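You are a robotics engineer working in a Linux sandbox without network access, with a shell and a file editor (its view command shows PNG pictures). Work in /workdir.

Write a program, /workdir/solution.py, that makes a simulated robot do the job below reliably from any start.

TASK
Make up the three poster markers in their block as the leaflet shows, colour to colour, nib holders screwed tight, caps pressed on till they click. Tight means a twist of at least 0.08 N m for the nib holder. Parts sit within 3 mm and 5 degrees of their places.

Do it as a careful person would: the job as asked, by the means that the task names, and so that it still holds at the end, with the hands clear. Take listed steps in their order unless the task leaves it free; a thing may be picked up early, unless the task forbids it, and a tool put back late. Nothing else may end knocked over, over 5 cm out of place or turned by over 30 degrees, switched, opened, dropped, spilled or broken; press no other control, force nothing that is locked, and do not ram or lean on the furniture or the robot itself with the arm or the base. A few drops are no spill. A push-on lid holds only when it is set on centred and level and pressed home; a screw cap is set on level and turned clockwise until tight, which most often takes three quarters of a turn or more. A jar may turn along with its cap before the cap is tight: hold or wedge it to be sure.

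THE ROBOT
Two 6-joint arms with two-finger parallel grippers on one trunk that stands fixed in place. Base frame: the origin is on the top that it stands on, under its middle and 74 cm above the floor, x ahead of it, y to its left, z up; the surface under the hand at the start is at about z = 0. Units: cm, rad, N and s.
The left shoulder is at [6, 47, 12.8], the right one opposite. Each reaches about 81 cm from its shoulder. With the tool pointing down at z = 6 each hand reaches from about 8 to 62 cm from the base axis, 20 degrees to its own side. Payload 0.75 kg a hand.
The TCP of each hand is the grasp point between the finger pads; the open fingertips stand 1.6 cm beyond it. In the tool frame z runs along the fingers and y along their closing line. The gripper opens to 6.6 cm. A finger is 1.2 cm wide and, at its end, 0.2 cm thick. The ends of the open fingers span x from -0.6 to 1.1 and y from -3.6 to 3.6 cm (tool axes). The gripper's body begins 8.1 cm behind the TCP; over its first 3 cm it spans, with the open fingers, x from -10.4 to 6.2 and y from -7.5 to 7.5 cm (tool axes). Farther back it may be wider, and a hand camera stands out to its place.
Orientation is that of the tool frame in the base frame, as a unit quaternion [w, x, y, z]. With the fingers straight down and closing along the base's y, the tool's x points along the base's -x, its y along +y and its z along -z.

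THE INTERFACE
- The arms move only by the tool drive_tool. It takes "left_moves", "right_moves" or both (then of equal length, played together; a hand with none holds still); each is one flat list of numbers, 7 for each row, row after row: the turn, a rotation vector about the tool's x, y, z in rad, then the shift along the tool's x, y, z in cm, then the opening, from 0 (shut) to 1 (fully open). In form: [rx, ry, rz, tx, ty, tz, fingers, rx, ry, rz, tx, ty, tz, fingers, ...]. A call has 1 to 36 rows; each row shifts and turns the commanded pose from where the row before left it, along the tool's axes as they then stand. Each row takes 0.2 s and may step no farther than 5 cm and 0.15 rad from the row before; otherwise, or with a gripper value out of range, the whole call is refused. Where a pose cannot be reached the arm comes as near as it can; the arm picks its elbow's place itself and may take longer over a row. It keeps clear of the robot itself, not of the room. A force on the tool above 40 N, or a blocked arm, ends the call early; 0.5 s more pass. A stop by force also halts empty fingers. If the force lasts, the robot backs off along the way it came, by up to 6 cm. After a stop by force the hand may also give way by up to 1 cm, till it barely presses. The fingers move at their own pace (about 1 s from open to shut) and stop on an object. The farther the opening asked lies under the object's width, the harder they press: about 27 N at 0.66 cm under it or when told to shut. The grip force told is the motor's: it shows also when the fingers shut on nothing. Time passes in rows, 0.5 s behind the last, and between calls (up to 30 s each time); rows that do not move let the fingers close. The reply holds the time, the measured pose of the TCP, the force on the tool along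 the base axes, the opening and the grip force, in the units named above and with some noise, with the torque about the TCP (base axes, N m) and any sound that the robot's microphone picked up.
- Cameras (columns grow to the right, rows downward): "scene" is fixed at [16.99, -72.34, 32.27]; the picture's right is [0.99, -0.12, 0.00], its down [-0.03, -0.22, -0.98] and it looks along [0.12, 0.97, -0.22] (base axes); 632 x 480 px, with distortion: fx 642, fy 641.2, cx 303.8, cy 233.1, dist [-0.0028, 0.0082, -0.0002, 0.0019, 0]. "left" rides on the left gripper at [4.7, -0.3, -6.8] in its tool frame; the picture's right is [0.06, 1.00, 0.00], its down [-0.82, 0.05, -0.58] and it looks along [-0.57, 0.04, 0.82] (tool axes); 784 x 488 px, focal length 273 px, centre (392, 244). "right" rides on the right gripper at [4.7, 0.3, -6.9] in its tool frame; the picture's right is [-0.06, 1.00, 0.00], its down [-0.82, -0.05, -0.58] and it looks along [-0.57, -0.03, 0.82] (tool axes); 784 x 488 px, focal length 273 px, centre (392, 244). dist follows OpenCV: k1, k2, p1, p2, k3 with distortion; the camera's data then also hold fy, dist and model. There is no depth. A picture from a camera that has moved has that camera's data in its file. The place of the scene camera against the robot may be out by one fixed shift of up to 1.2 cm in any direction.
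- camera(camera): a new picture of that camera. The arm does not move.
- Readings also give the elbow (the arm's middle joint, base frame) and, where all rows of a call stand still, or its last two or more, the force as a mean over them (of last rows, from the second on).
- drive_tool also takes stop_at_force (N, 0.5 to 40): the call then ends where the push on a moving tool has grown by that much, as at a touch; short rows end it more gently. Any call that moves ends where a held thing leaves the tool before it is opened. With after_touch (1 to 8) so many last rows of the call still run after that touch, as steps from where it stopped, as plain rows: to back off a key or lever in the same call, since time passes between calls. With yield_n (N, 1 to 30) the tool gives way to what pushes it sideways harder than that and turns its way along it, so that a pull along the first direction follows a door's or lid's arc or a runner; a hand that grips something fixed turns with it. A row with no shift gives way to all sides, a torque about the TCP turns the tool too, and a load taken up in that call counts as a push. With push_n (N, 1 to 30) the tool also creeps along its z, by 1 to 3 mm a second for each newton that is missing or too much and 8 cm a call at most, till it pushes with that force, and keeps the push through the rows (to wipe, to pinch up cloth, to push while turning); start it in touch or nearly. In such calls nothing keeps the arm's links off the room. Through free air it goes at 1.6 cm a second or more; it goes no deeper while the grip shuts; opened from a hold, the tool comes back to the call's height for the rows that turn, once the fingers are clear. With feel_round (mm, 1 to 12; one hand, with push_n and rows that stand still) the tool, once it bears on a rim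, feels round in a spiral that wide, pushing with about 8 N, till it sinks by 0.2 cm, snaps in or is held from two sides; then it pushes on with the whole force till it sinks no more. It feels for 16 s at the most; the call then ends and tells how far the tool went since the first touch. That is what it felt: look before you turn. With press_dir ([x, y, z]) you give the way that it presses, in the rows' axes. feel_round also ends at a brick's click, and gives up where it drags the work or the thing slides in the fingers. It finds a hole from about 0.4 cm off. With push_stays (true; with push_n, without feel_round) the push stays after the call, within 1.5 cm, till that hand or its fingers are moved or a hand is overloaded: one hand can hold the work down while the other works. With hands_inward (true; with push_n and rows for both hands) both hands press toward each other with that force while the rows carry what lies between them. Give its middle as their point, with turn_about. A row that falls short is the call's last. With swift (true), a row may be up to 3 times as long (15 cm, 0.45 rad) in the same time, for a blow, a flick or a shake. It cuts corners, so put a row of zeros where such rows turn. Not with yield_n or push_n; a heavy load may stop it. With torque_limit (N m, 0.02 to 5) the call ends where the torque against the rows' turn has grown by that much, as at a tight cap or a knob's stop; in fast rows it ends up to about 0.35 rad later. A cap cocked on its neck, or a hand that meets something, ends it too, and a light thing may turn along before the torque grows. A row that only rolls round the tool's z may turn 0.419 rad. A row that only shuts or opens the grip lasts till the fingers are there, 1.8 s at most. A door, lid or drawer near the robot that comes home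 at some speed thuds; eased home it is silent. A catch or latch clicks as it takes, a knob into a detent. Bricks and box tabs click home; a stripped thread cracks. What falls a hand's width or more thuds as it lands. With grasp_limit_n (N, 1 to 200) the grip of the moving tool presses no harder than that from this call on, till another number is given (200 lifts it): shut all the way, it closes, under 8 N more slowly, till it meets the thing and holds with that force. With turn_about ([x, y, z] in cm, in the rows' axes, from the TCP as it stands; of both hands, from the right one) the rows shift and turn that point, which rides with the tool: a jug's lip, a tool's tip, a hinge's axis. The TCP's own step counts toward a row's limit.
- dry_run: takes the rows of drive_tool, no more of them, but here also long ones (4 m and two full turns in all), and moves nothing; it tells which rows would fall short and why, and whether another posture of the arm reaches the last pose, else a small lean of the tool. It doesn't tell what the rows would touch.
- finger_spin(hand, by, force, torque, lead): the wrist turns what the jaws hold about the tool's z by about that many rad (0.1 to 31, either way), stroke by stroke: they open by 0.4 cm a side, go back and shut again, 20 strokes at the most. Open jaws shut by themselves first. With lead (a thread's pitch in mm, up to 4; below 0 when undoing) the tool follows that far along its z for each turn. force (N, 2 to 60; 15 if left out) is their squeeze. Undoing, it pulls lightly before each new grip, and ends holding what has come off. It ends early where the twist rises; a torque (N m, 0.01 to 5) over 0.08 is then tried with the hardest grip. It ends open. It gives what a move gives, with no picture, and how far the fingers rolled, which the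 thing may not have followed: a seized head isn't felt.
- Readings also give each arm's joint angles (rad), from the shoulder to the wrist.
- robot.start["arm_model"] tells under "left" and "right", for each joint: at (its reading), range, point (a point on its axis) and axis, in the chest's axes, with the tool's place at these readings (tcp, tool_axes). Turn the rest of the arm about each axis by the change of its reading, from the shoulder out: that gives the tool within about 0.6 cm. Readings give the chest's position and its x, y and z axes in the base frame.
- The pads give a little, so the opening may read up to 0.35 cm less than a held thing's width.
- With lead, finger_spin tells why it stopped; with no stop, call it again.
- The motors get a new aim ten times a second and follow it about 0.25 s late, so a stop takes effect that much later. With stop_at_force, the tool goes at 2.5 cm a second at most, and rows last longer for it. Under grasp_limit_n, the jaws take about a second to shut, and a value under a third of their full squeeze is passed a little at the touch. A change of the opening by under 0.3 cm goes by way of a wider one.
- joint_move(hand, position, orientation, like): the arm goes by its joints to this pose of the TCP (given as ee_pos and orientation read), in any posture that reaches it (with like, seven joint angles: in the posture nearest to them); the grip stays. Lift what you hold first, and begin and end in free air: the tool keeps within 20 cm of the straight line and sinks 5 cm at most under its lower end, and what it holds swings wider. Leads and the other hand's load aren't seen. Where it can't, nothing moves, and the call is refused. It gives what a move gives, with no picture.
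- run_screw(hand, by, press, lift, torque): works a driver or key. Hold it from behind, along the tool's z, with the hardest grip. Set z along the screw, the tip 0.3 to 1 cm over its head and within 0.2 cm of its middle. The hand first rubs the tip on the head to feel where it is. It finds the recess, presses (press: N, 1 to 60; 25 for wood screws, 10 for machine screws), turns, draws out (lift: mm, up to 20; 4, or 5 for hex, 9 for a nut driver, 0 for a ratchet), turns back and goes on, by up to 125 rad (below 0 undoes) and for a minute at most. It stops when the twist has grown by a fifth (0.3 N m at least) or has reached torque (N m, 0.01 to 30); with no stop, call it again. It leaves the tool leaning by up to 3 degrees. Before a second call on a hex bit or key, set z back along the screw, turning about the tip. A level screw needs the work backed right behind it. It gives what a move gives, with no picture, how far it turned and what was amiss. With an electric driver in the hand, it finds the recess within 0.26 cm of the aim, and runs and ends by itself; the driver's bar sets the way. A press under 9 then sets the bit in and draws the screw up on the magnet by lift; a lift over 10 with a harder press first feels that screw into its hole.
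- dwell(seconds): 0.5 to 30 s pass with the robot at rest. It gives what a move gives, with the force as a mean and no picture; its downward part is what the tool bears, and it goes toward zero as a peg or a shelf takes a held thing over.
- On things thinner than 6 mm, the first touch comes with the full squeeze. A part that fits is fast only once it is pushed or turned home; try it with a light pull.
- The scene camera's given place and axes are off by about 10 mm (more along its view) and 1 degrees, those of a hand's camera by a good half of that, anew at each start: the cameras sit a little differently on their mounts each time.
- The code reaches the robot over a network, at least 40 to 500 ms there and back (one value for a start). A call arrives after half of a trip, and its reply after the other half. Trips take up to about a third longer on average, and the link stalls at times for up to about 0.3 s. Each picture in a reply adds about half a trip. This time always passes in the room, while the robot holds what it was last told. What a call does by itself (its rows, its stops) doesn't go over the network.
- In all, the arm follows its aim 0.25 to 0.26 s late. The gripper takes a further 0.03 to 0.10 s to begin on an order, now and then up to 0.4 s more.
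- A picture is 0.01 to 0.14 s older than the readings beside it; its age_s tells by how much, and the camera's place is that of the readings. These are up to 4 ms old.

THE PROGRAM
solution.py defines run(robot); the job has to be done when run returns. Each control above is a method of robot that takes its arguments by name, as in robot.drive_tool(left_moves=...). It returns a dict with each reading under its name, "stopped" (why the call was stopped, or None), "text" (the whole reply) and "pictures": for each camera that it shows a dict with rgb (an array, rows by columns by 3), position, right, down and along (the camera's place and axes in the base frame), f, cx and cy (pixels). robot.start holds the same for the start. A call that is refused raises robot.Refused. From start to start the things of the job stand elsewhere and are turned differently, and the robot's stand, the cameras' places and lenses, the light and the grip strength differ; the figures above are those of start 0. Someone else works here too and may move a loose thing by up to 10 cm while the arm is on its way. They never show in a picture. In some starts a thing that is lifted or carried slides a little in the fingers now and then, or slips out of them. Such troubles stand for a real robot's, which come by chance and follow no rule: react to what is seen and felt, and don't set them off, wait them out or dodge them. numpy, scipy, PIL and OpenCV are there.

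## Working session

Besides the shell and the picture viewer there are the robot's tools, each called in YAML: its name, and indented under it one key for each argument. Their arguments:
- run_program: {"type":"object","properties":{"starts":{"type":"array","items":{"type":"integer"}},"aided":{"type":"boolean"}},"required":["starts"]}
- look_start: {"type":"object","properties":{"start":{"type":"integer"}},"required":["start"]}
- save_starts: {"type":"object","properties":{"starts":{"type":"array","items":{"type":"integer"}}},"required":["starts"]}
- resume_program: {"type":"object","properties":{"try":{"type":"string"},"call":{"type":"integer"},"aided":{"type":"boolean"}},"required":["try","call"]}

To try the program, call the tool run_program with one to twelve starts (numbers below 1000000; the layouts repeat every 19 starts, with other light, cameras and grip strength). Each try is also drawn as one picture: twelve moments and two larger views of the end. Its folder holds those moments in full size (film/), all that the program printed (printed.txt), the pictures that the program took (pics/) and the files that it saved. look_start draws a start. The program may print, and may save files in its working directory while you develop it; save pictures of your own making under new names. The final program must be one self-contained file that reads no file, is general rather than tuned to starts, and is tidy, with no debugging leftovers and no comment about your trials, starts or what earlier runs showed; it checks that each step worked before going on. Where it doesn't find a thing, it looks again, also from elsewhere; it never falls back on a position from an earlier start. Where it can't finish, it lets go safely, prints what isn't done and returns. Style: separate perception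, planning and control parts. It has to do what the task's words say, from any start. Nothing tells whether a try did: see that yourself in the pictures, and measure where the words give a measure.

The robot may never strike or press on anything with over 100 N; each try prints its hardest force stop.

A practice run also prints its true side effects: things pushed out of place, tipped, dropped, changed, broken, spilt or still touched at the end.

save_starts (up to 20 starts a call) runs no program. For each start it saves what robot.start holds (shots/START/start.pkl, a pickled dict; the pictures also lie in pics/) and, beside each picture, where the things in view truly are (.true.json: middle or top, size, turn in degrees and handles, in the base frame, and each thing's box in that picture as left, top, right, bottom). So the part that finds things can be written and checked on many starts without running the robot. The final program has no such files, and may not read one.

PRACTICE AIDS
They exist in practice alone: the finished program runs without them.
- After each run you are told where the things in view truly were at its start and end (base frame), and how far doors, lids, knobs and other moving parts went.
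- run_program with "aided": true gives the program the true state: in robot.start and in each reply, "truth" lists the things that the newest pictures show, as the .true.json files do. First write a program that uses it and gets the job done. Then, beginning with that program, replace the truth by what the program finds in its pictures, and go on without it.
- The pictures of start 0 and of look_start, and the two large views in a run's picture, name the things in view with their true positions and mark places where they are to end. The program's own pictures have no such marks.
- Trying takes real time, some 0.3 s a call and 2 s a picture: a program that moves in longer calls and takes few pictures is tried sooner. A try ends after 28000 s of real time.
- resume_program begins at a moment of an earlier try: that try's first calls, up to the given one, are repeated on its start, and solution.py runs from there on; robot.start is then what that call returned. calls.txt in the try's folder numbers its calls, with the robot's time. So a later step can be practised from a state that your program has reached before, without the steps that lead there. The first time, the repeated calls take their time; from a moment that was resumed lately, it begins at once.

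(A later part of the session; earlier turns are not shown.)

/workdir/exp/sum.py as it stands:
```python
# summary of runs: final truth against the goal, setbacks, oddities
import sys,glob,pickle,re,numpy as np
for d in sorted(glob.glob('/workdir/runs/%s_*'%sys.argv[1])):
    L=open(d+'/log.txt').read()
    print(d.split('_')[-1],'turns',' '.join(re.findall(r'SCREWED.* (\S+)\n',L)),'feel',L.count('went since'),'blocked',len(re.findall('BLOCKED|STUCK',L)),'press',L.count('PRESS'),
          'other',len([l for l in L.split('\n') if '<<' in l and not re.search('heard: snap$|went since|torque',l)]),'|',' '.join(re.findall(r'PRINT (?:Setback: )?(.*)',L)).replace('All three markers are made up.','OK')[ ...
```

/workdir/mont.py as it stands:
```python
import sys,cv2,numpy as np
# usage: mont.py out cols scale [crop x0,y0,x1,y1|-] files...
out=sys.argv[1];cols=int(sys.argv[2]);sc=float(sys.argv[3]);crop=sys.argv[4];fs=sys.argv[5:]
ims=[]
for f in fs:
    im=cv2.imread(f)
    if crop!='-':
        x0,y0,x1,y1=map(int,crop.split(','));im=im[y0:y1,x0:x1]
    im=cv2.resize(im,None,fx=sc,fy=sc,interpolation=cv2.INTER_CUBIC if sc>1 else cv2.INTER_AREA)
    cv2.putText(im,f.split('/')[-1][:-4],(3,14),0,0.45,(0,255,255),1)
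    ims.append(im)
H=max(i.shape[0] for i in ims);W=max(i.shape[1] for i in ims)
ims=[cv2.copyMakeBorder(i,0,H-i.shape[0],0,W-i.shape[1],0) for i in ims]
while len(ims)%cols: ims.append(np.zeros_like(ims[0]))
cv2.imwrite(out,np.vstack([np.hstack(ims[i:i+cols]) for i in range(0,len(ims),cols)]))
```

```bash
cd /workdir && cat build.sh && ./build.sh && wc -l solution.py src/*.py && ./py exp/sum.py 038 | head -60
```

```text
#!/bin/bash
cd /workdir; cat src/[a-z]_*.py "$@" > solution.py
  2247 solution.py
   235 src/a_geometry.py
   260 src/b_vision.py
   181 src/c_shapes.py
    97 src/d_finding.py
   346 src/e_scene.py
   366 src/f_planning.py
   165 src/g_arm.py
   397 src/h_hands.py
   200 src/i_job.py
  4494 total
start100 turns 3.01 3.03 3.12 feel 0 blocked 1 press 0 other 0 | the green barrel is not where it was. OK
start101 turns 3.03 3.05 3.05 feel 0 blocked 0 press 0 other 0 | OK
start103 turns 3.05 3.16 3.09 feel 3 blocked 1 press 0 other 0 | OK
start105 turns 3.07 3.05 3.01 feel 0 blocked 0 press 0 other 4 | the right arm does not reach. OK
start110 turns 3.12 3.03 3.07 feel 1 blocked 1 press 0 other 0 | OK
start111 turns 3.01 3.01 3.07 feel 0 blocked 1 press 0 other 0 | OK
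start95 turns 3.14 3.05 3.01 feel 1 blocked 0 press 0 other 0 | OK
start96 turns 3.03 3.09 3.07 feel 2 blocked 1 press 0 other 0 | the red barrel is not where it was. OK
start97 turns 3.05 3.01 3.07 feel 0 blocked 1 press 0 other 0 | OK
start98 turns 3.09 3.09 3.05 feel 1 blocked 0 press 0 other 0 | the red barrel is not where it was. OK
```

```bash
cd /workdir && cat src/i_job.py
```

```text
# ======================================================================
# Control: the job, step by step as in the leaflet
# ======================================================================

MOST_SETBACKS, MOST_REPEATS = 16, 5


class Job(Hands):
    def __init__(self, robot):
        super().__init__(robot)
        self.grips = {kind: grips_for(self.arms, kind) for kind in SHAPES}
        self.failed = {key: [] for key in ALL_PARTS}

    def carry_out(self):
        """Goes through the steps; after a setback it gets clear, looks again and goes on."""
        setbacks = []
        while len(setbacks) < MOST_SETBACKS and max(map(setbacks.count, setbacks), default=0) < MOST_REPEATS:
            try:
                for arm in (self.busy, self.other(self.busy)) if setbacks else ():
                    self.get_clear(arm)
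                if self.scene.block is None:
                    self.survey()
                elif setbacks:
                    self.search()
                for kind in SHAPES:
                    self.do_step(kind)
                break
            except (Setback, self.robot.Refused) as setback:
                print(f"Setback: {setback}.")
                setbacks.append(str(setback))
        self.finish()

    def finish(self):
        """Puts down what is still held, takes the hands clear and tells how far the job got."""
        for arm in (self.busy, self.other(self.busy)):
            for step in (self.lay_aside, self.get_clear, self.park) if self.undone() else (self.park,):
                try:
                    step(arm)
                except (Setback, self.robot.Refused) as setback:
                    print(f"Setback: {setback}.")
        print("Not done: " + ", ".join(self.undone()) + "." if self.undone() else "All three markers are made up.")

    def undone(self):
        parts = self.scene.parts
        return [f"{colour} {kind}" for kind, colour in ALL_PARTS if (kind, colour) not in parts or not parts[kind, colour].fast]

    def lay_aside(self, arm):
        if arm.held:
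            rests = stopovers(arm.held.kind, self.scene.room(arm.held), self.chains)
            stance = cheapest(rest.stance(arm.hold) for rest, _ in rests)
            if stance is None:
                raise Setback(f"there is no room to put the {arm.held} down")
            self.put_down(arm, stance)

    def do_step(self, kind):
        """Puts the three parts of one kind in their places and makes each fast."""
        scene = self.scene
        while True:
            parts = [part for part in scene.parts.values() if part.kind == kind and not part.fast]
            placed = [part for part in parts if part.placed]
            if placed:
                self.fasten(placed[0])
            elif parts:
                self.bring(parts)
            else:
                lost = [Part(kind, colour, None) for colour in COLOURS if (kind, colour) not in scene.parts]
                if not lost:
                    return
                scene.place(lost[0], RULES[kind].foot)
                self.visit(lost[0])

    def plan(self, part):
        """The cost of taking a part to its place, and the grips for it, by way of the table if need be."""
        scene, rule, arm, failed = self.scene, RULES[part.kind], self.busy, self.failed[part.key]
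        room = scene.room(part)
        start = (InHand(arm.hold, arm.tool @ arm.grasp) if arm.held is part
                 else Rest(part.kind, part.frame, room, self.rise(part), failed=failed))
        goal = Rest(part.kind, scene.axis(part.colour) @ pose(rule.foot * Z), scene.room(part, *scene.marker(part.colour)),
                    rule.mouth - rule.foot + 1.4, True, failed)
        return plan_moves(start, goal, self.grips[part.kind], lambda: stopovers(part.kind, room, self.chains))

    def rise(self, part):
        return HOLDER_SIZE[2] + 0.7 if part.in_holder else 2.5

    def choose(self, parts):
        """The part to take next, with its plan: the one in hand, else the first easy one for the farther sockets."""
        shoulder = self.chains[int(np.mean([part.middle[1] for part in parts]) < 0)].shoulder
        parts = sorted(parts, key=lambda part: -norm(self.scene.axis(part.colour)[:3, 3] - shoulder))
        plans = []
        for part in [self.busy.held] if self.busy.held else parts:
            plans.append((*self.plan(part), part))
            if plans[-1][0] < (3.0 if part.kind == "cartridge" else np.inf):
                break
        _, moves, part = min(plans, key=lambda plan: plan[0])
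        return part, moves

    def bring(self, parts):
        """Takes one of the parts to its place."""
        part, moves = self.choose(parts)
        while not part.placed:
            if moves is None:
                raise Setback(f"no grip takes the {part} to its place")
            pick, put = moves[0]
            arm = put.grip.arm
            self.failed[part.key].append(put.grip)
            if not arm.held:
                self.pick(part, pick, self.rise(part))
            if len(moves) > 1:
                self.put_down(arm, put)
                self.failed[part.key].pop()
                moves = self.plan(part)[1]
            else:
                self.set_in(put)

    def set_in(self, stance):
        fitting = Fitting(self, stance)
        arm, part = fitting.arm, fitting.part
        fitting.come_near()
        arm.clicked, self.turns[part.colour] = False, 0.0
        fitting.insert()
        self.release(arm, stance.opening)
        part.fast = part.kind == "cap" and arm.clicked
        self.scene.place(part, fitting.rule.home if part.fast else fitting.rule.foot)
        self.confirm(arm, part)

    def confirm(self, arm, part):
        """Makes sure that a part before the fingers is in its place; returns its marker's axis as seen."""
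        scene, view = self.scene, self.look(arm)
        fit = fit_marker(view, scene, part.colour, scene.axis(part.colour))
        seen = part.at(fit.pose @ pose(part.frame[2, 3] * Z))
        if fit.share < 0.3 or fit.count < 20 or presence(view, seen, scene.room(part)) < 0.55:
            scene.forget(part)
            raise Setback(f"the {part} is not in its place")
        return fit.pose

    def visit(self, part):
        """Brings open fingers before a placed part; returns their stance and the marker's axis as seen."""
        rest = Rest(part.kind, part.frame, self.scene.room(*self.scene.marker(part.colour)), 0.0, True)
        stance = cheapest(map(rest.stance, self.grips[part.kind]))
        if stance is None:
            self.scene.forget(part)
            raise Setback(f"the place of the {part} is out of reach")
        return stance, self.confirm(self.approach(stance), part)

    def fasten(self, part):
        if part.kind == "nib holder":
            self.screw(part)
        elif part.kind == "cap":
            self.press(part)
        part.fast = True
        self.scene.place(part, RULES[part.kind].home)

    def screw(self, nib):
        """Turns a nib holder tight, with the fingers as upright as they can be."""
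        stance, axis = self.visit(nib)
        arm, frame = stance.grip.arm, pose(apply(axis, nib.frame[2, 3] * Z), stance.part)
        entry = frame @ stance.grip.tool
        upright = next((frame @ grip.tool for grip in self.grips[nib.kind] if grip.arm is arm and not grip.flipped
                        and posture(arm.chain, frame @ grip.tool) is not None), entry)
        self.slide(arm, backed(entry, 2.2))
        for tool in (entry, upright) if stance.grip.tilt else (entry,):
            self.slide(arm, tool, within=0.15)
        room = self.room_for(arm, *self.scene.marker(nib.colour))
        screwing = Screwing(self, stance, nib, sweep(arm.chain, arm.line(upright)[-1], frame[:3, 3], room, self.hand(arm)))
        tight = screwing.tighten()
        if tight and self.turns[nib.colour] < FEWEST_TURNS:
            screwing.loosen()
            tight = screwing.tighten()
        if stance.grip.tilt:
            screwing.wind(screwing.first)
            self.slide(arm, entry)
        self.slide(arm, backed(arm.tool, APPROACH))
        if not tight:
            nib.placed = False
            raise Setback(f"the thread of the {nib} does not take")
        self.scene.place(nib, RULES[nib.kind].home)
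        self.confirm(arm, nib)

    def press(self, cap):
        """Presses on a cap's top with the shut fingers till it clicks."""
        stance, axis = self.visit(cap)
        arm, tip = stance.grip.arm, np.array([0.9 if stance.grip.tilt else 0.4, 0, 1.6])
        home = pose(apply(axis, (RULES[cap.kind].home + cap.shape.height) * Z), stance.tool) @ pose(-tip)
        arm.grip(0)
        arm.clicked = False
        self.slide(arm, shifted(home, 0.9 * Z), within=0.12)
        self.slide(arm, home, step=0.3, learn=False)
        for force in (16, 25):
            if not arm.clicked:
                arm.push(force, rows=8)
        proud = arm.tool[2, 3] - home[2, 3]
        self.slide(arm, shifted(arm.tool, 1.5 * Z), step=0.5, learn=False)
        if not arm.clicked and abs(proud) > 0.2:
            raise Setback(f"the {cap} did not click")


def run(robot):
    Job(robot).carry_out()
```

run_program:
  starts: [120,121,122,123,124,125,126,127,128,129]

```text
start 120: the program ran to its end; ended at 783 s after 423 calls; force stops 0; side effects: none; picture: runs/039_start120/film.png
truly, at the start (base frame, cm): marker block middle [20.0, 17.5, 1.7], turned -52.0 degrees; marker barrel middle [34.5, 46.1, 1.1], turned -80.0 degrees; ink cartridge middle [40.4, -9.7, 6.4], turned -91.0 degrees; marker barrel middle [39.8, 31.4, 1.1], turned -92.0 degrees; ink cartridge middle [40.3, -14.2, 6.4], turned -91.0 degrees; marker barrel middle [20.3, 35.3, 1.1], turned -75.0 degrees; ink cartridge middle [40.5, -5.2, 6.4], turned -91.0 degrees; nib holder middle [36.9, 22.5, 2.7], turned -3.0 degrees; marker cap middle [48.2, 22.9, 1.6], turned 56.0 degrees; nib holder middle [39.0, 13.2, 2.7], turned 146.0 degrees; marker cap middle [37.6, 2.6, 1.6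], turned 18.0 degrees; nib holder middle [48.2, 14.5, 2.7], turned -158.0 degrees; marker cap middle [30.9, -3.6, 1.6], turned 53.0 degrees; cartridge holder middle [40.4, -9.7, 2.0], turned -91.0 degrees; memo cube middle [26.5, -21.5, 2.5], turned -87.0 degrees; memo cube middle [36.0, -22.0, 2.5], turned -94.0 degrees
truly, at the end (base frame, cm): marker block middle [20.0, 17.5, 1.7], turned -52.0 degrees; marker barrel middle [16.2, 22.4, 5.9], turned -54.0 degrees; marker barrel middle [20.0, 17.5, 5.9], turned 126.0 degrees; marker barrel middle [23.8, 12.6, 5.9], turned -53.0 degrees; nib holder middle [16.2, 22.4, 12.7], turned -29.0 degrees; marker cap middle [16.2, 22.4, 14.7], turned 18.0 degrees; nib holder middle [20.0, 17.5, 12.7], turned 121.0 degrees; marker cap middle [20.0, 17.5, 14.7], turned 10.0 degrees; nib holder middle [23.8, 12.6, 12.7], turned -174.0 degrees; marker cap middle [23.8, 12.6, 14.7], turned 54.0 degrees; memo cube middle [26.0, -31.0, 2.5], turned -85.0 degrees; display base middle [29.5, -50.0, 1.8], turned -90.0 degrees; memo cube middle [35.5, -31.5, 2.5], turned -96.0 degrees; divider middle [41.6, -46.0, 2.3], turned -90.0 degrees; divider middle [41.6, -50.0, 2.3], turned -90.0 degrees; divider holder middle [41.5, -50.0, 0.8], turned -90.0 degrees
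All three markers are made up.

start 121: the program ran to its end; ended at 845 s after 482 calls; force stops 0; side effects: none; picture: runs/039_start121/film.png
truly, at the start (base frame, cm): marker block middle [22.8, 8.2, 1.7], turned -83.0 degrees; ink cartridge middle [33.1, -14.7, 6.4], turned -86.0 degrees; marker barrel middle [25.8, 22.0, 1.1], turned -84.0 degrees; ink cartridge middle [33.4, -19.2, 6.4], turned -86.0 degrees; marker barrel middle [32.5, 28.4, 1.1], turned -102.0 degrees; ink cartridge middle [32.7, -10.2, 6.4], turned -86.0 degrees; nib holder middle [7.0, 9.7, 2.7], turned -151.0 degrees; marker cap middle [36.0, 3.3, 1.6], turned -167.0 degrees; nib holder middle [23.2, -8.9, 2.7], turned -66.0 degrees; marker cap middle [26.4, -23.6, 1.6], turned 154.0 degrees; nib holder middle [40.2, -19.2, 2.7], turned -16.0 degrees; marker cap middle [35.3, -1.2, 1.6], turned -9.0 degrees; cartridge holder middle [33.1, -14.7, 2.0], turned -86.0 degrees; marker leaflet middle [51.9, 16.7, 13.3], turned -95.0 degrees; memo cube middle [31.0, -32.0, 2.5], turned -94.0 degrees; memo cube middle [21.5, -31.5, 2.5], turned -87.0 degrees
truly, at the end (base frame, cm): marker block middle [22.8, 8.2, 1.7], turned -83.0 degrees; marker barrel middle [22.8, 8.2, 5.9], turned 96.0 degrees; marker barrel middle [23.5, 2.0, 5.9], turned 96.0 degrees; nib holder middle [22.8, 8.2, 12.7], turned 104.0 degrees; marker cap middle [22.8, 8.2, 14.7], turned -7.0 degrees; nib holder middle [23.5, 2.0, 12.7], turned 38.0 degrees; marker cap middle [23.5, 2.0, 14.7], turned -34.0 degrees; memo cube middle [30.5, -41.5, 2.5], turned -96.0 degrees; memo cube middle [21.0, -41.0, 2.5], turned -85.0 degrees; memo cube middle [31.0, -32.0, 2.5], turned -94.0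 degrees; memo cube middle [21.5, -31.5, 2.5], turned -87.0 degrees; divider middle [36.6, -56.0, 2.3], turned -90.0 degrees; display base middle [24.5, -60.0, 1.8], turned -90.0 degrees; divider middle [36.6, -60.0, 2.3], turned -90.0 degrees; divider holder middle [36.5, -60.0, 0.8], turned -90.0 degrees; divider middle [36.6, -64.0, 2.3], turned -90.0 degrees
All three markers are made up.

start 122: the program ran to its end; ended at 782 s after 445 calls; force stops 0; side effects: none; picture: runs/039_start122/film.png
truly, at the start (base frame, cm): marker block middle [39.3, 9.0, 1.7], turned -4.0 degrees; marker barrel middle [19.2, 31.5, 1.1], turned -81.0 degrees; ink cartridge middle [32.7, -17.5, 6.4], turned -63.0 degrees; marker barrel middle [35.4, 17.7, 1.1], turned -77.0 degrees; ink cartridge middle [34.7, -21.5, 6.4], turned -63.0 degrees; marker barrel middle [33.6, 26.5, 1.1], turned -90.0 degrees; ink cartridge middle [30.6, -13.5, 6.4], turned -63.0 degrees; nib holder middle [43.2, -11.4, 2.7], turned -92.0 degrees; marker cap middle [21.5, -13.2, 1.6], turned 87.0 degrees; nib holder middle [17.9, 21.4, 2.7], turned -101.0 degrees; marker cap middle [16.4, -4.3, 1.6], turned 166.0 degrees; nib holder middle [45.0, -1.3, 2.7], turned 92.0 degrees; marker cap middle [22.6, 0.5, 1.6], turned 114.0 degrees; cartridge holder middle [32.7, -17.5, 2.0], turned -63.0 degrees; memo cube middle [36.0, -32.0, 2.5], turned -94.0 degrees; marker leaflet middle [61.6, 8.7, 13.3], turned -88.0 degrees
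truly, at the end (base frame, cm): marker block middle [39.2, 9.0, 1.7], turned -5.0 degrees; marker barrel middle [33.1, 9.5, 5.9], turned -95.0 degrees; marker barrel middle [39.3, 9.0, 5.9], turned 175.0 degrees; marker barrel middle [45.4, 8.5, 5.9], turned 174.0 degrees; nib holder middle [33.1, 9.5, 12.7], turned -64.0 degrees; marker cap middle [33.1, 9.5, 14.7], turned 110.0 degrees; nib holder middle [39.3, 9.0, 12.7], turned -90.0 degrees; marker cap middle [39.3, 9.0, 14.7], turned -159.0 degrees; nib holder middle [45.4, 8.5, 12.7], turned 99.0 degrees; marker cap middle [45.4, 8.5, 14.7], turned 130.0 degrees; memo cube middle [26.0, -41.0, 2.5], turned -85.0 degrees; memo cube middle [35.5, -41.5, 2.5], turned -96.0 degrees; memo cube middle [26.5, -31.5, 2.5], turned -87.0 degrees; memo cube middle [36.0, -32.0, 2.5], turned -94.0 degrees; divider middle [41.6, -56.0, 2.3], turned -90.0 degrees; display base middle [29.5, -60.0, 1.8], turned -90.0 degrees
All three markers are made up.

start 123: the program ran to its end; ended at 783 s after 399 calls; force stops 0; side effects: none; picture: runs/039_start123/film.png
truly, at the start (base frame, cm): marker block middle [26.9, 16.7, 1.7], turned -20.0 degrees; marker barrel middle [37.9, 40.1, 1.1], turned -98.0 degrees; ink cartridge middle [37.3, -2.2, 6.4], turned -98.0 degrees; marker barrel middle [27.6, 26.6, 1.1], turned -90.0 degrees; ink cartridge middle [36.7, -6.6, 6.4], turned -98.0 degrees; marker barrel middle [22.7, 33.7, 1.1], turned -61.0 degrees; ink cartridge middle [37.9, 2.3, 6.4], turned -98.0 degrees; nib holder middle [26.5, 6.2, 2.7], turned 2.0 degrees; marker cap middle [28.8, -0.4, 1.6], turned 136.0 degrees; nib holder middle [10.9, -8.0, 2.7], turned -159.0 degrees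; marker cap middle [18.5, 5.9, 1.6], turned 33.0 degrees; nib holder middle [37.0, 27.2, 2.7], turned 67.0 degrees; marker cap middle [17.9, -3.5, 1.6], turned 157.0 degrees; cartridge holder middle [37.3, -2.2, 2.0], turned -98.0 degrees; memo cube middle [26.5, -26.5, 2.5], turned -87.0 degrees; memo cube middle [36.0, -27.0, 2.5], turned -94.0 degrees
truly, at the end (base frame, cm): marker block middle [26.9, 16.8, 1.7], turned -20.0 degrees; marker barrel middle [21.1, 18.9, 5.9], turned -21.0 degrees; marker barrel middle [26.9, 16.7, 5.9], turned 160.0 degrees; marker barrel middle [32.7, 14.7, 5.9], turned -111.0 degrees; nib holder middle [21.1, 18.9, 12.7], turned -7.0 degrees; marker cap middle [21.1, 18.9, 14.7], turned 131.0 degrees; nib holder middle [26.9, 16.7, 12.7], turned -117.0 degrees; marker cap middle [26.9, 16.7, 14.7], turned 57.0 degrees; nib holder middle [32.7, 14.7, 12.7], turned 48.0 degrees; marker cap middle [32.7, 14.7, 14.7], turned -175.0 degrees; memo cube middle [26.0, -36.0, 2.5], turned -85.0 degrees; memo cube middle [35.5, -36.5, 2.5], turned -96.0 degrees; memo cube middle [26.5, -26.5, 2.5], turned -87.0 degrees; memo cube middle [36.0, -27.0, 2.5], turned -94.0 degrees; display base middle [29.5, -55.0, 1.8], turned -90.0 degrees; divider middle [41.6, -51.0, 2.3], turned -90.0 degrees
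All three markers are made up.

start 124: the program ran to its end; ended at 925 s after 460 calls; force stops 0; side effects: none; picture: runs/039_start124/film.png
truly, at the start (base frame, cm): marker block middle [13.8, 1.5, 1.7], turned 92.0 degrees; marker barrel middle [26.2, 30.2, 1.1], turned -88.0 degrees; ink cartridge middle [31.1, -22.6, 6.4], turned -94.0 degrees; marker barrel middle [28.2, 10.6, 1.1], turned -95.0 degrees; ink cartridge middle [30.8, -27.1, 6.4], turned -94.0 degrees; marker barrel middle [32.8, 23.6, 1.1], turned -88.0 degrees; ink cartridge middle [31.4, -18.1, 6.4], turned -94.0 degrees; nib holder middle [32.9, 0.3, 2.7], turned 118.0 degrees; marker cap middle [23.6, -2.2, 1.6], turned -155.0 degrees; nib holder middle [39.3, 2.1, 2.7], turned -15.0 degrees; marker cap middle [19.9, -30.5, 1.6], turned -167.0 degrees; nib holder middle [21.9, -22.6, 2.7], turned 135.0 degrees; marker cap middle [12.4, -34.2, 1.6], turned 60.0 degrees; cartridge holder middle [31.1, -22.6, 2.0], turned -94.0 degrees; memo cube middle [31.0, -37.0, 2.5], turned -94.0 degrees; memo cube middle [21.5, -36.5, 2.5], turned -87.0 degrees
truly, at the end (base frame, cm): marker block middle [13.8, 1.5, 1.7], turned 92.0 degrees; marker barrel middle [14.0, -4.7, 5.9], turned 90.0 degrees; marker barrel middle [13.8, 1.5, 5.9], turned 91.0 degrees; marker barrel middle [13.6, 7.7, 5.9], turned 91.0 degrees; nib holder middle [14.0, -4.7, 12.7], turned 131.0 degrees; marker cap middle [14.0, -4.7, 14.7], turned -108.0 degrees; nib holder middle [13.8, 1.5, 12.7], turned -42.0 degrees; marker cap middle [13.8, 1.5, 14.7], turned -178.0 degrees; nib holder middle [13.6, 7.7, 12.7], turned 144.0 degrees; marker cap middle [13.6, 7.7, 14.7], turned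 -161.0 degrees; memo cube middle [31.0, -37.0, 2.5], turned -94.0 degrees; memo cube middle [30.5, -46.5, 2.5], turned -96.0 degrees; memo cube middle [21.5, -36.5, 2.5], turned -87.0 degrees; memo cube middle [21.0, -46.0, 2.5], turned -85.0 degrees; cartridge holder middle [31.0, -22.8, 2.0], turned -94.0 degrees; divider middle [36.6, -61.0, 2.3], turned -90.0 degrees
Setback: the right arm does not reach.
All three markers are made up.

start 125: the program ran to its end; ended at 820 s after 470 calls; force stops 0; side effects: none; picture: runs/039_start125/film.png
truly, at the start (base frame, cm): marker block middle [12.0, 13.0, 1.7], turned 178.0 degrees; marker barrel middle [29.3, 33.5, 1.1], turned -74.0 degrees; ink cartridge middle [35.0, -15.6, 6.4], turned -118.0 degrees; marker barrel middle [35.3, 23.4, 1.1], turned -90.0 degrees; ink cartridge middle [32.9, -19.6, 6.4], turned -118.0 degrees; marker barrel middle [14.4, 29.0, 1.1], turned -114.0 degrees; ink cartridge middle [37.1, -11.6, 6.4], turned -118.0 degrees; nib holder middle [24.1, -11.9, 2.7], turned -10.0 degrees; marker cap middle [18.6, 21.9, 1.6], turned 91.0 degrees; nib holder middle [24.5, 1.4, 2.7], turned -116.0 degrees; marker cap middle [42.9, -28.1, 1.6], turned 48.0 degrees; nib holder middle [17.6, 3.6, 2.7], turned 34.0 degrees; marker cap middle [40.6, 1.8, 1.6], turned -6.0 degrees; cartridge holder middle [35.0, -15.6, 2.0], turned -118.0 degrees; marker leaflet middle [57.7, 0.2, 13.3], turned -89.0 degrees; memo cube middle [31.0, -32.0, 2.5], turned -94.0 degrees
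truly, at the end (base frame, cm): marker block middle [12.0, 13.0, 1.7], turned 178.0 degrees; marker barrel middle [18.2, 12.8, 5.9], turned 87.0 degrees; marker barrel middle [12.1, 13.0, 5.9], turned 177.0 degrees; marker barrel middle [5.9, 13.3, 5.9], turned -94.0 degrees; nib holder middle [18.2, 12.8, 12.7], turned -16.0 degrees; marker cap middle [18.2, 12.8, 14.7], turned 57.0 degrees; nib holder middle [12.1, 13.0, 12.7], turned -133.0 degrees; marker cap middle [12.1, 13.0, 14.7], turned 150.0 degrees; nib holder middle [5.9, 13.3, 12.7], turned 9.0 degrees; marker cap middle [5.9, 13.3, 14.7], turned -50.0 degrees; memo cube middle [30.5, -41.5, 2.5], turned -96.0 degrees; memo cube middle [21.0, -41.0, 2.5], turned -85.0 degrees; memo cube middle [31.0, -32.0, 2.5], turned -94.0 degrees; memo cube middle [21.5, -31.5, 2.5], turned -87.0 degrees; divider middle [36.6, -56.0, 2.3], turned -90.0 degrees; display base middle [24.5, -60.0, 1.8], turned -90.0 degrees
Setback: the red barrel is not where it was.
All three markers are made up.

start 126: the program ran to its end; ended at 790 s after 432 calls; force stops 0; side effects: none; picture: runs/039_start126/film.png
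truly, at the start (base frame, cm): marker block middle [19.4, -1.1, 1.7], turned 5.0 degrees; marker barrel middle [37.7, 30.1, 1.1], turned -107.0 degrees; ink cartridge middle [36.3, -23.0, 6.4], turned -87.0 degrees; marker barrel middle [21.4, 16.4, 1.1], turned -76.0 degrees; ink cartridge middle [36.5, -27.5, 6.4], turned -87.0 degrees; marker barrel middle [19.6, 24.7, 1.1], turned -105.0 degrees; ink cartridge middle [36.0, -18.5, 6.4], turned -87.0 degrees; nib holder middle [37.2, -3.8, 2.7], turned 131.0 degrees; marker cap middle [19.8, 7.6, 1.6], turned 42.0 degrees; nib holder middle [32.6, 8.9, 2.7], turned 124.0 degrees; marker cap middle [15.7, -13.9, 1.6], turned 58.0 degrees; nib holder middle [22.3, -17.8, 2.7], turned 61.0 degrees; marker cap middle [25.1, -12.3, 1.6], turned -57.0 degrees; cartridge holder middle [36.3, -23.0, 2.0], turned -87.0 degrees; marker leaflet middle [54.8, 3.5, 13.3], turned -101.0 degrees; memo cube middle [31.0, -37.0, 2.5], turned -94.0 degrees
truly, at the end (base frame, cm): marker block middle [19.4, -1.2, 1.7], turned 4.0 degrees; marker barrel middle [13.2, -1.6, 5.9], turned 2.0 degrees; ink cartridge middle [13.2, -1.7, 7.0], turned -46.0 degrees; marker barrel middle [19.4, -1.2, 5.9], turned -176.0 degrees; marker barrel middle [25.6, -0.8, 5.9], turned -88.0 degrees; nib holder middle [13.2, -1.6, 12.7], turned 152.0 degrees; marker cap middle [13.2, -1.6, 14.7], turned 62.0 degrees; nib holder middle [19.4, -1.2, 12.7], turned 110.0 degrees; marker cap middle [19.4, -1.2, 14.7], turned 93.0 degrees; nib holder middle [25.6, -0.8, 12.7], turned 63.0 degrees; marker cap middle [25.6, -0.8, 14.7], turned -43.0 degrees; memo cube middle [31.0, -37.0, 2.5], turned -94.0 degrees; memo cube middle [30.5, -46.5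, 2.5], turned -96.0 degrees; memo cube middle [21.5, -36.5, 2.5], turned -87.0 degrees; memo cube middle [21.0, -46.0, 2.5], turned -85.0 degrees; cartridge holder middle [36.1, -23.3, 2.0], turned -87.0 degrees
All three markers are made up.

start 127: the program ran to its end; ended at 787 s after 432 calls; force stops 0; side effects: none; picture: runs/039_start127/film.png
truly, at the start (base frame, cm): marker block middle [27.5, 6.9, 1.7], turned 164.0 degrees; marker barrel middle [14.6, 35.0, 1.1], turned -95.0 degrees; ink cartridge middle [26.3, -9.5, 6.4], turned -99.0 degrees; marker barrel middle [35.3, 25.4, 1.1], turned -119.0 degrees; ink cartridge middle [25.6, -14.0, 6.4], turned -99.0 degrees; marker barrel middle [20.0, 25.9, 1.1], turned -86.0 degrees; ink cartridge middle [27.1, -5.1, 6.4], turned -99.0 degrees; nib holder middle [12.8, -5.9, 2.7], turned 11.0 degrees; marker cap middle [10.0, 3.1, 1.6], turned -132.0 degrees; nib holder middle [45.7, -8.5, 2.7], turned -75.0 degrees; marker cap middle [18.8, -11.8, 1.6], turned -152.0 degrees; nib holder middle [44.8, -21.9, 2.7], turned -62.0 degrees; marker cap middle [10.1, -14.1, 1.6], turned -172.0 degrees; cartridge holder middle [26.3, -9.5, 2.0], turned -99.0 degrees; marker leaflet middle [59.1, 5.7, 13.3], turned -88.0 degrees; memo cube middle [31.0, -27.0, 2.5], turned -94.0 degrees
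truly, at the end (base frame, cm): marker block middle [27.5, 6.9, 1.7], turned 164.0 degrees; marker barrel middle [33.5, 5.2, 5.9], turned 163.0 degrees; marker barrel middle [27.5, 6.9, 5.9], turned 163.0 degrees; marker barrel middle [21.6, 8.7, 5.9], turned -108.0 degrees; nib holder middle [33.5, 5.2, 12.7], turned 39.0 degrees; marker cap middle [33.5, 5.2, 14.7], turned 106.0 degrees; nib holder middle [27.5, 6.9, 12.7], turned -45.0 degrees; marker cap middle [27.5, 6.9, 14.7], turned -179.0 degrees; nib holder middle [21.6, 8.7, 12.7], turned -15.0 degrees; marker cap middle [21.6, 8.7, 14.7], turned -148.0 degrees; memo cube middle [30.5, -36.5, 2.5], turned -96.0 degrees; memo cube middle [21.0, -36.0, 2.5], turned -85.0 degrees; divider middle [36.6, -51.0, 2.3], turned -90.0 degrees; memo cube middle [31.0, -27.0, 2.5], turned -94.0 degrees; display base middle [24.5, -55.0, 1.8], turned -90.0 degrees; memo cube middle [21.5, -26.5, 2.5], turned -87.0 degrees
All three markers are made up.

start 128: the program ran to its end; ended at 851 s after 496 calls; force stops 0; side effects: none; picture: runs/039_start128/film.png
truly, at the start (base frame, cm): marker block middle [28.6, 13.4, 1.7], turned 165.0 degrees; marker barrel middle [15.4, 31.7, 1.1], turned -103.0 degrees; ink cartridge middle [35.2, -12.4, 6.4], turned -100.0 degrees; marker barrel middle [29.7, 23.8, 1.1], turned -105.0 degrees; ink cartridge middle [34.5, -16.8, 6.4], turned -100.0 degrees; marker barrel middle [34.5, 31.9, 1.1], turned -126.0 degrees; ink cartridge middle [36.0, -8.0, 6.4], turned -100.0 degrees; nib holder middle [20.9, -2.3, 2.7], turned 111.0 degrees; marker cap middle [12.4, -18.8, 1.6], turned 61.0 degrees; nib holder middle [28.0, -2.4, 2.7], turned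 -21.0 degrees; marker cap middle [47.1, -12.3, 1.6], turned 0.0 degrees; nib holder middle [33.3, 2.7, 2.7], turned -136.0 degrees; marker cap middle [21.7, -14.7, 1.6], turned 42.0 degrees; cartridge holder middle [35.2, -12.4, 2.0], turned -100.0 degrees; memo cube middle [31.0, -27.0, 2.5], turned -94.0 degrees; memo cube middle [21.5, -26.5, 2.5], turned -87.0 degrees
truly, at the end (base frame, cm): marker block middle [28.7, 13.5, 1.7], turned 165.0 degrees; marker barrel middle [34.7, 11.8, 5.9], turned 164.0 degrees; marker barrel middle [28.7, 13.5, 5.9], turned 165.0 degrees; marker barrel middle [22.7, 15.1, 5.9], turned -105.0 degrees; nib holder middle [34.7, 11.8, 12.7], turned 140.0 degrees; marker cap middle [34.7, 11.8, 14.7], turned 99.0 degrees; nib holder middle [28.7, 13.5, 12.7], turned -22.0 degrees; marker cap middle [28.7, 13.5, 14.7], turned -1.0 degrees; nib holder middle [22.7, 15.1, 12.7], turned -130.0 degrees; marker cap middle [22.7, 15.1, 14.7], turned 30.0 degrees; memo cube middle [30.5, -36.5, 2.5], turned -96.0 degrees; memo cube middle [21.0, -36.0, 2.5], turned -85.0 degrees; divider middle [36.6, -51.0, 2.3], turned -90.0 degrees; memo cube middle [31.0, -27.0, 2.5], turned -94.0 degrees; display base middle [24.5, -55.0, 1.8], turned -90.0 degrees; divider middle [36.6, -55.0, 2.3], turned -90.0 degrees
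Setback: the left arm does not reach.
All three markers are made up.

start 129: the program ran to its end; ended at 830 s after 437 calls; force stops 0; side effects: none; picture: runs/039_start129/film.png
truly, at the start (base frame, cm): marker block middle [27.9, 10.7, 1.7], turned -174.0 degrees; marker barrel middle [12.8, 22.7, 1.1], turned -92.0 degrees; ink cartridge middle [36.8, -17.0, 6.4], turned -90.0 degrees; marker barrel middle [31.1, 20.0, 1.1], turned -104.0 degrees; ink cartridge middle [36.8, -21.5, 6.4], turned -90.0 degrees; marker barrel middle [22.1, 30.0, 1.1], turned -110.0 degrees; ink cartridge middle [36.8, -12.5, 6.4], turned -90.0 degrees; nib holder middle [32.2, -4.0, 2.7], turned 128.0 degrees; marker cap middle [19.8, -5.3, 1.6], turned 13.0 degrees; nib holder middle [13.8, -12.1, 2.7], turned 85.0 degrees; marker cap middle [39.5, -33.9, 1.6], turned -169.0 degrees; nib holder middle [38.1, 0.8, 2.7], turned -159.0 degrees; marker cap middle [28.9, -11.3, 1.6], turned -1.0 degrees; cartridge holder middle [36.8, -17.0, 2.0], turned -90.0 degrees; memo cube middle [31.0, -32.0, 2.5], turned -94.0 degrees; memo cube middle [21.5, -31.5, 2.5], turned -87.0 degrees
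truly, at the end (base frame, cm): marker block middle [27.9, 11.2, 1.7], turned -174.0 degrees; marker barrel middle [34.1, 11.8, 5.9], turned -174.0 degrees; marker barrel middle [27.9, 11.1, 5.9], turned -85.0 degrees; marker barrel middle [21.7, 10.5, 5.9], turned -85.0 degrees; nib holder middle [34.1, 11.8, 12.7], turned 139.0 degrees; marker cap middle [34.1, 11.8, 14.7], turned 39.0 degrees; nib holder middle [27.9, 11.1, 12.7], turned 109.0 degrees; marker cap middle [27.9, 11.1, 14.7], turned 66.0 degrees; nib holder middle [21.7, 10.5, 12.7], turned -172.0 degrees; marker cap middle [21.7, 10.5, 14.7], turned -9.0 degrees; memo cube middle [30.5, -41.5, 2.5], turned -96.0 degrees; memo cube middle [21.0, -41.0, 2.5], turned -85.0 degrees; memo cube middle [31.0, -32.0, 2.5], turned -94.0 degrees; memo cube middle [21.5, -31.5, 2.5], turned -87.0 degrees; divider middle [36.6, -56.0, 2.3], turned -90.0 degrees; display base middle [24.5, -60.0, 1.8], turned -90.0 degrees
All three markers are made up.
```

```bash
cd /workdir && ls runs/039_start121 runs/039_start121/film | head -50 && cat runs/039_start121/printed.txt && cp solution.py solution_039.py
```

```text
runs/039_start121:
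calls.txt
film
film.png
pics
printed.txt
solution.py

runs/039_start121/film:
00_0s.png
01_27s.png
02_82s.png
03_107s.png
04_136s.png
05_204s.png
06_253s.png
07_353s.png
08_440s.png
09_551s.png
10_764s.png
11_845s.png
All three markers are made up.
```

View /workdir/runs/039_start121/film.png

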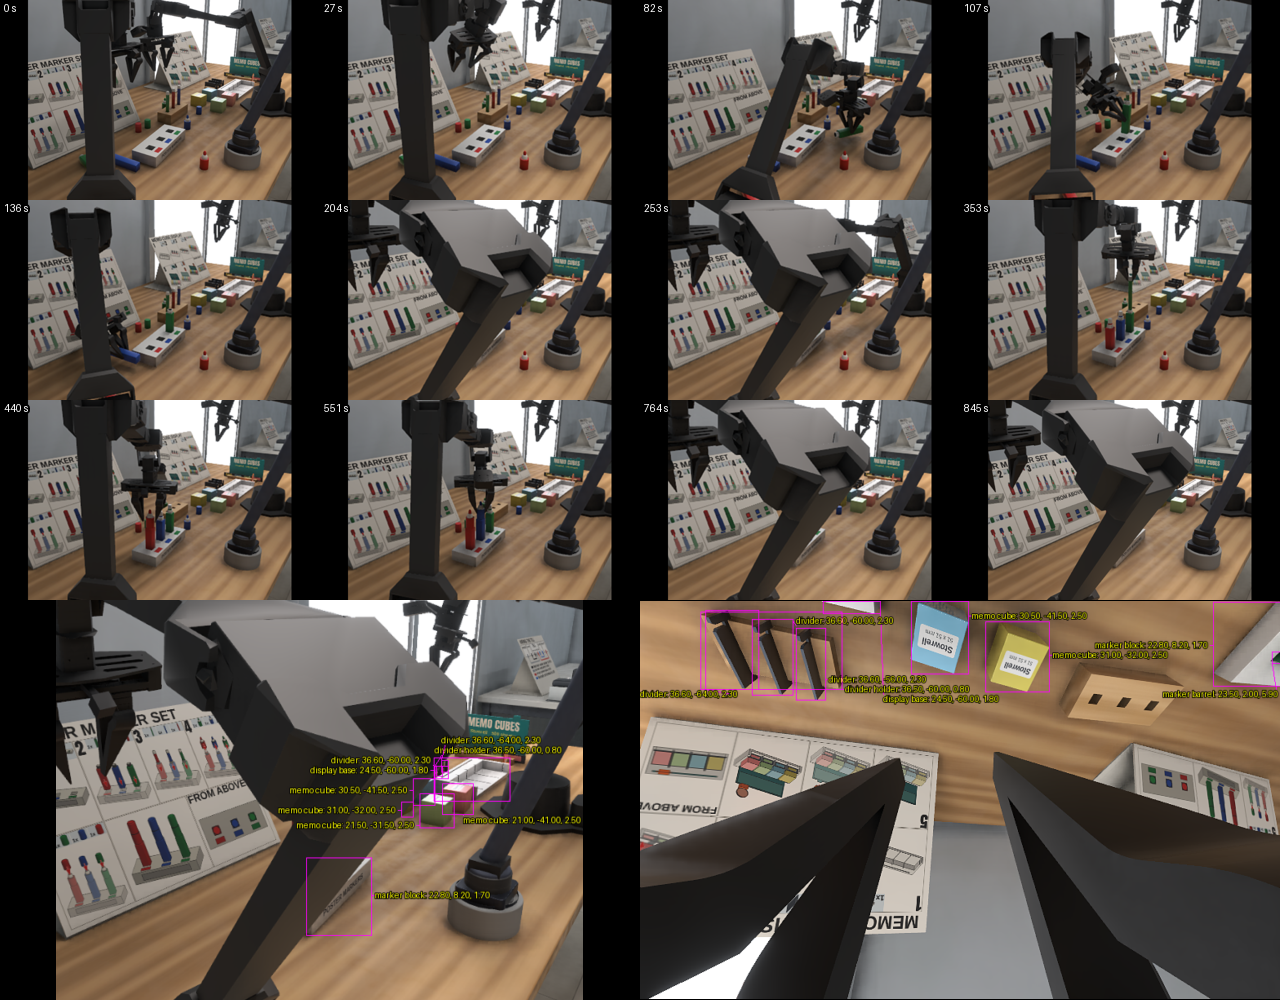

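```bash
cd /workdir && ls runs/039_start121/pics/*.png | tail -8; tail -30 runs/039_start121/calls.txt | cut -c1-150; ./py mont.py /tmp/m121.png 2 0.8 - $(ls runs/039_start121/pics/*.png | tail -4)
```

```text
runs/039_start121/pics/489_right.png
runs/039_start121/pics/495_right.png
runs/039_start121/pics/497_right.png
runs/039_start121/pics/506_right.png
runs/039_start121/pics/510_left.png
runs/039_start121/pics/518_left.png
runs/039_start121/pics/520_left.png
runs/039_start121/pics/530_left.png
453 795.6 s drive_tool
454 798.0 s drive_tool
455 798.8 s drive_tool
456 799.8 s drive_tool
457 801.4 s drive_tool
458 801.5 s camera
459 807.3 s drive_tool
460 812.4 s drive_tool
461 812.5 s camera
462 813.9 s drive_tool
463 815.3 s drive_tool
464 816.7 s drive_tool
465 818.1 s drive_tool
466 819.3 s drive_tool
467 820.9 s drive_tool
468 825.1 s drive_tool
469 825.1 s camera
470 826.7 s drive_tool
471 826.8 s camera
472 828.3 s drive_tool
473 829.7 s drive_tool
474 831.2 s drive_tool
475 833.0 s drive_tool
476 835.4 s drive_tool
477 837.2 s drive_tool
478 838.0 s drive_tool
479 839.0 s drive_tool
480 840.6 s drive_tool
481 840.7 s camera
482 845.4 s drive_tool
```

View /tmp/m121.png

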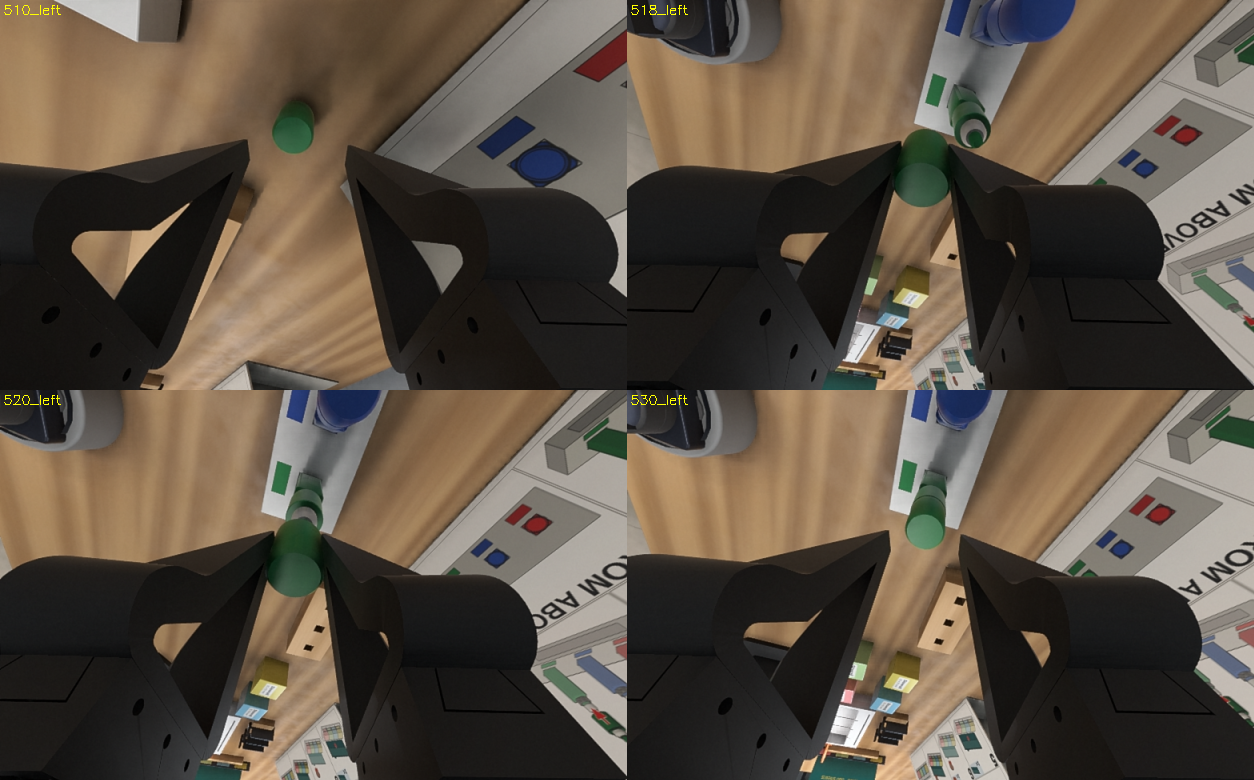

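```bash
cd /workdir && ./py mont.py /tmp/m121.png 3 0.55 - $(ls runs/039_start121/pics/*.png | tail -13 | head -9)
```

```text
(no output)
```

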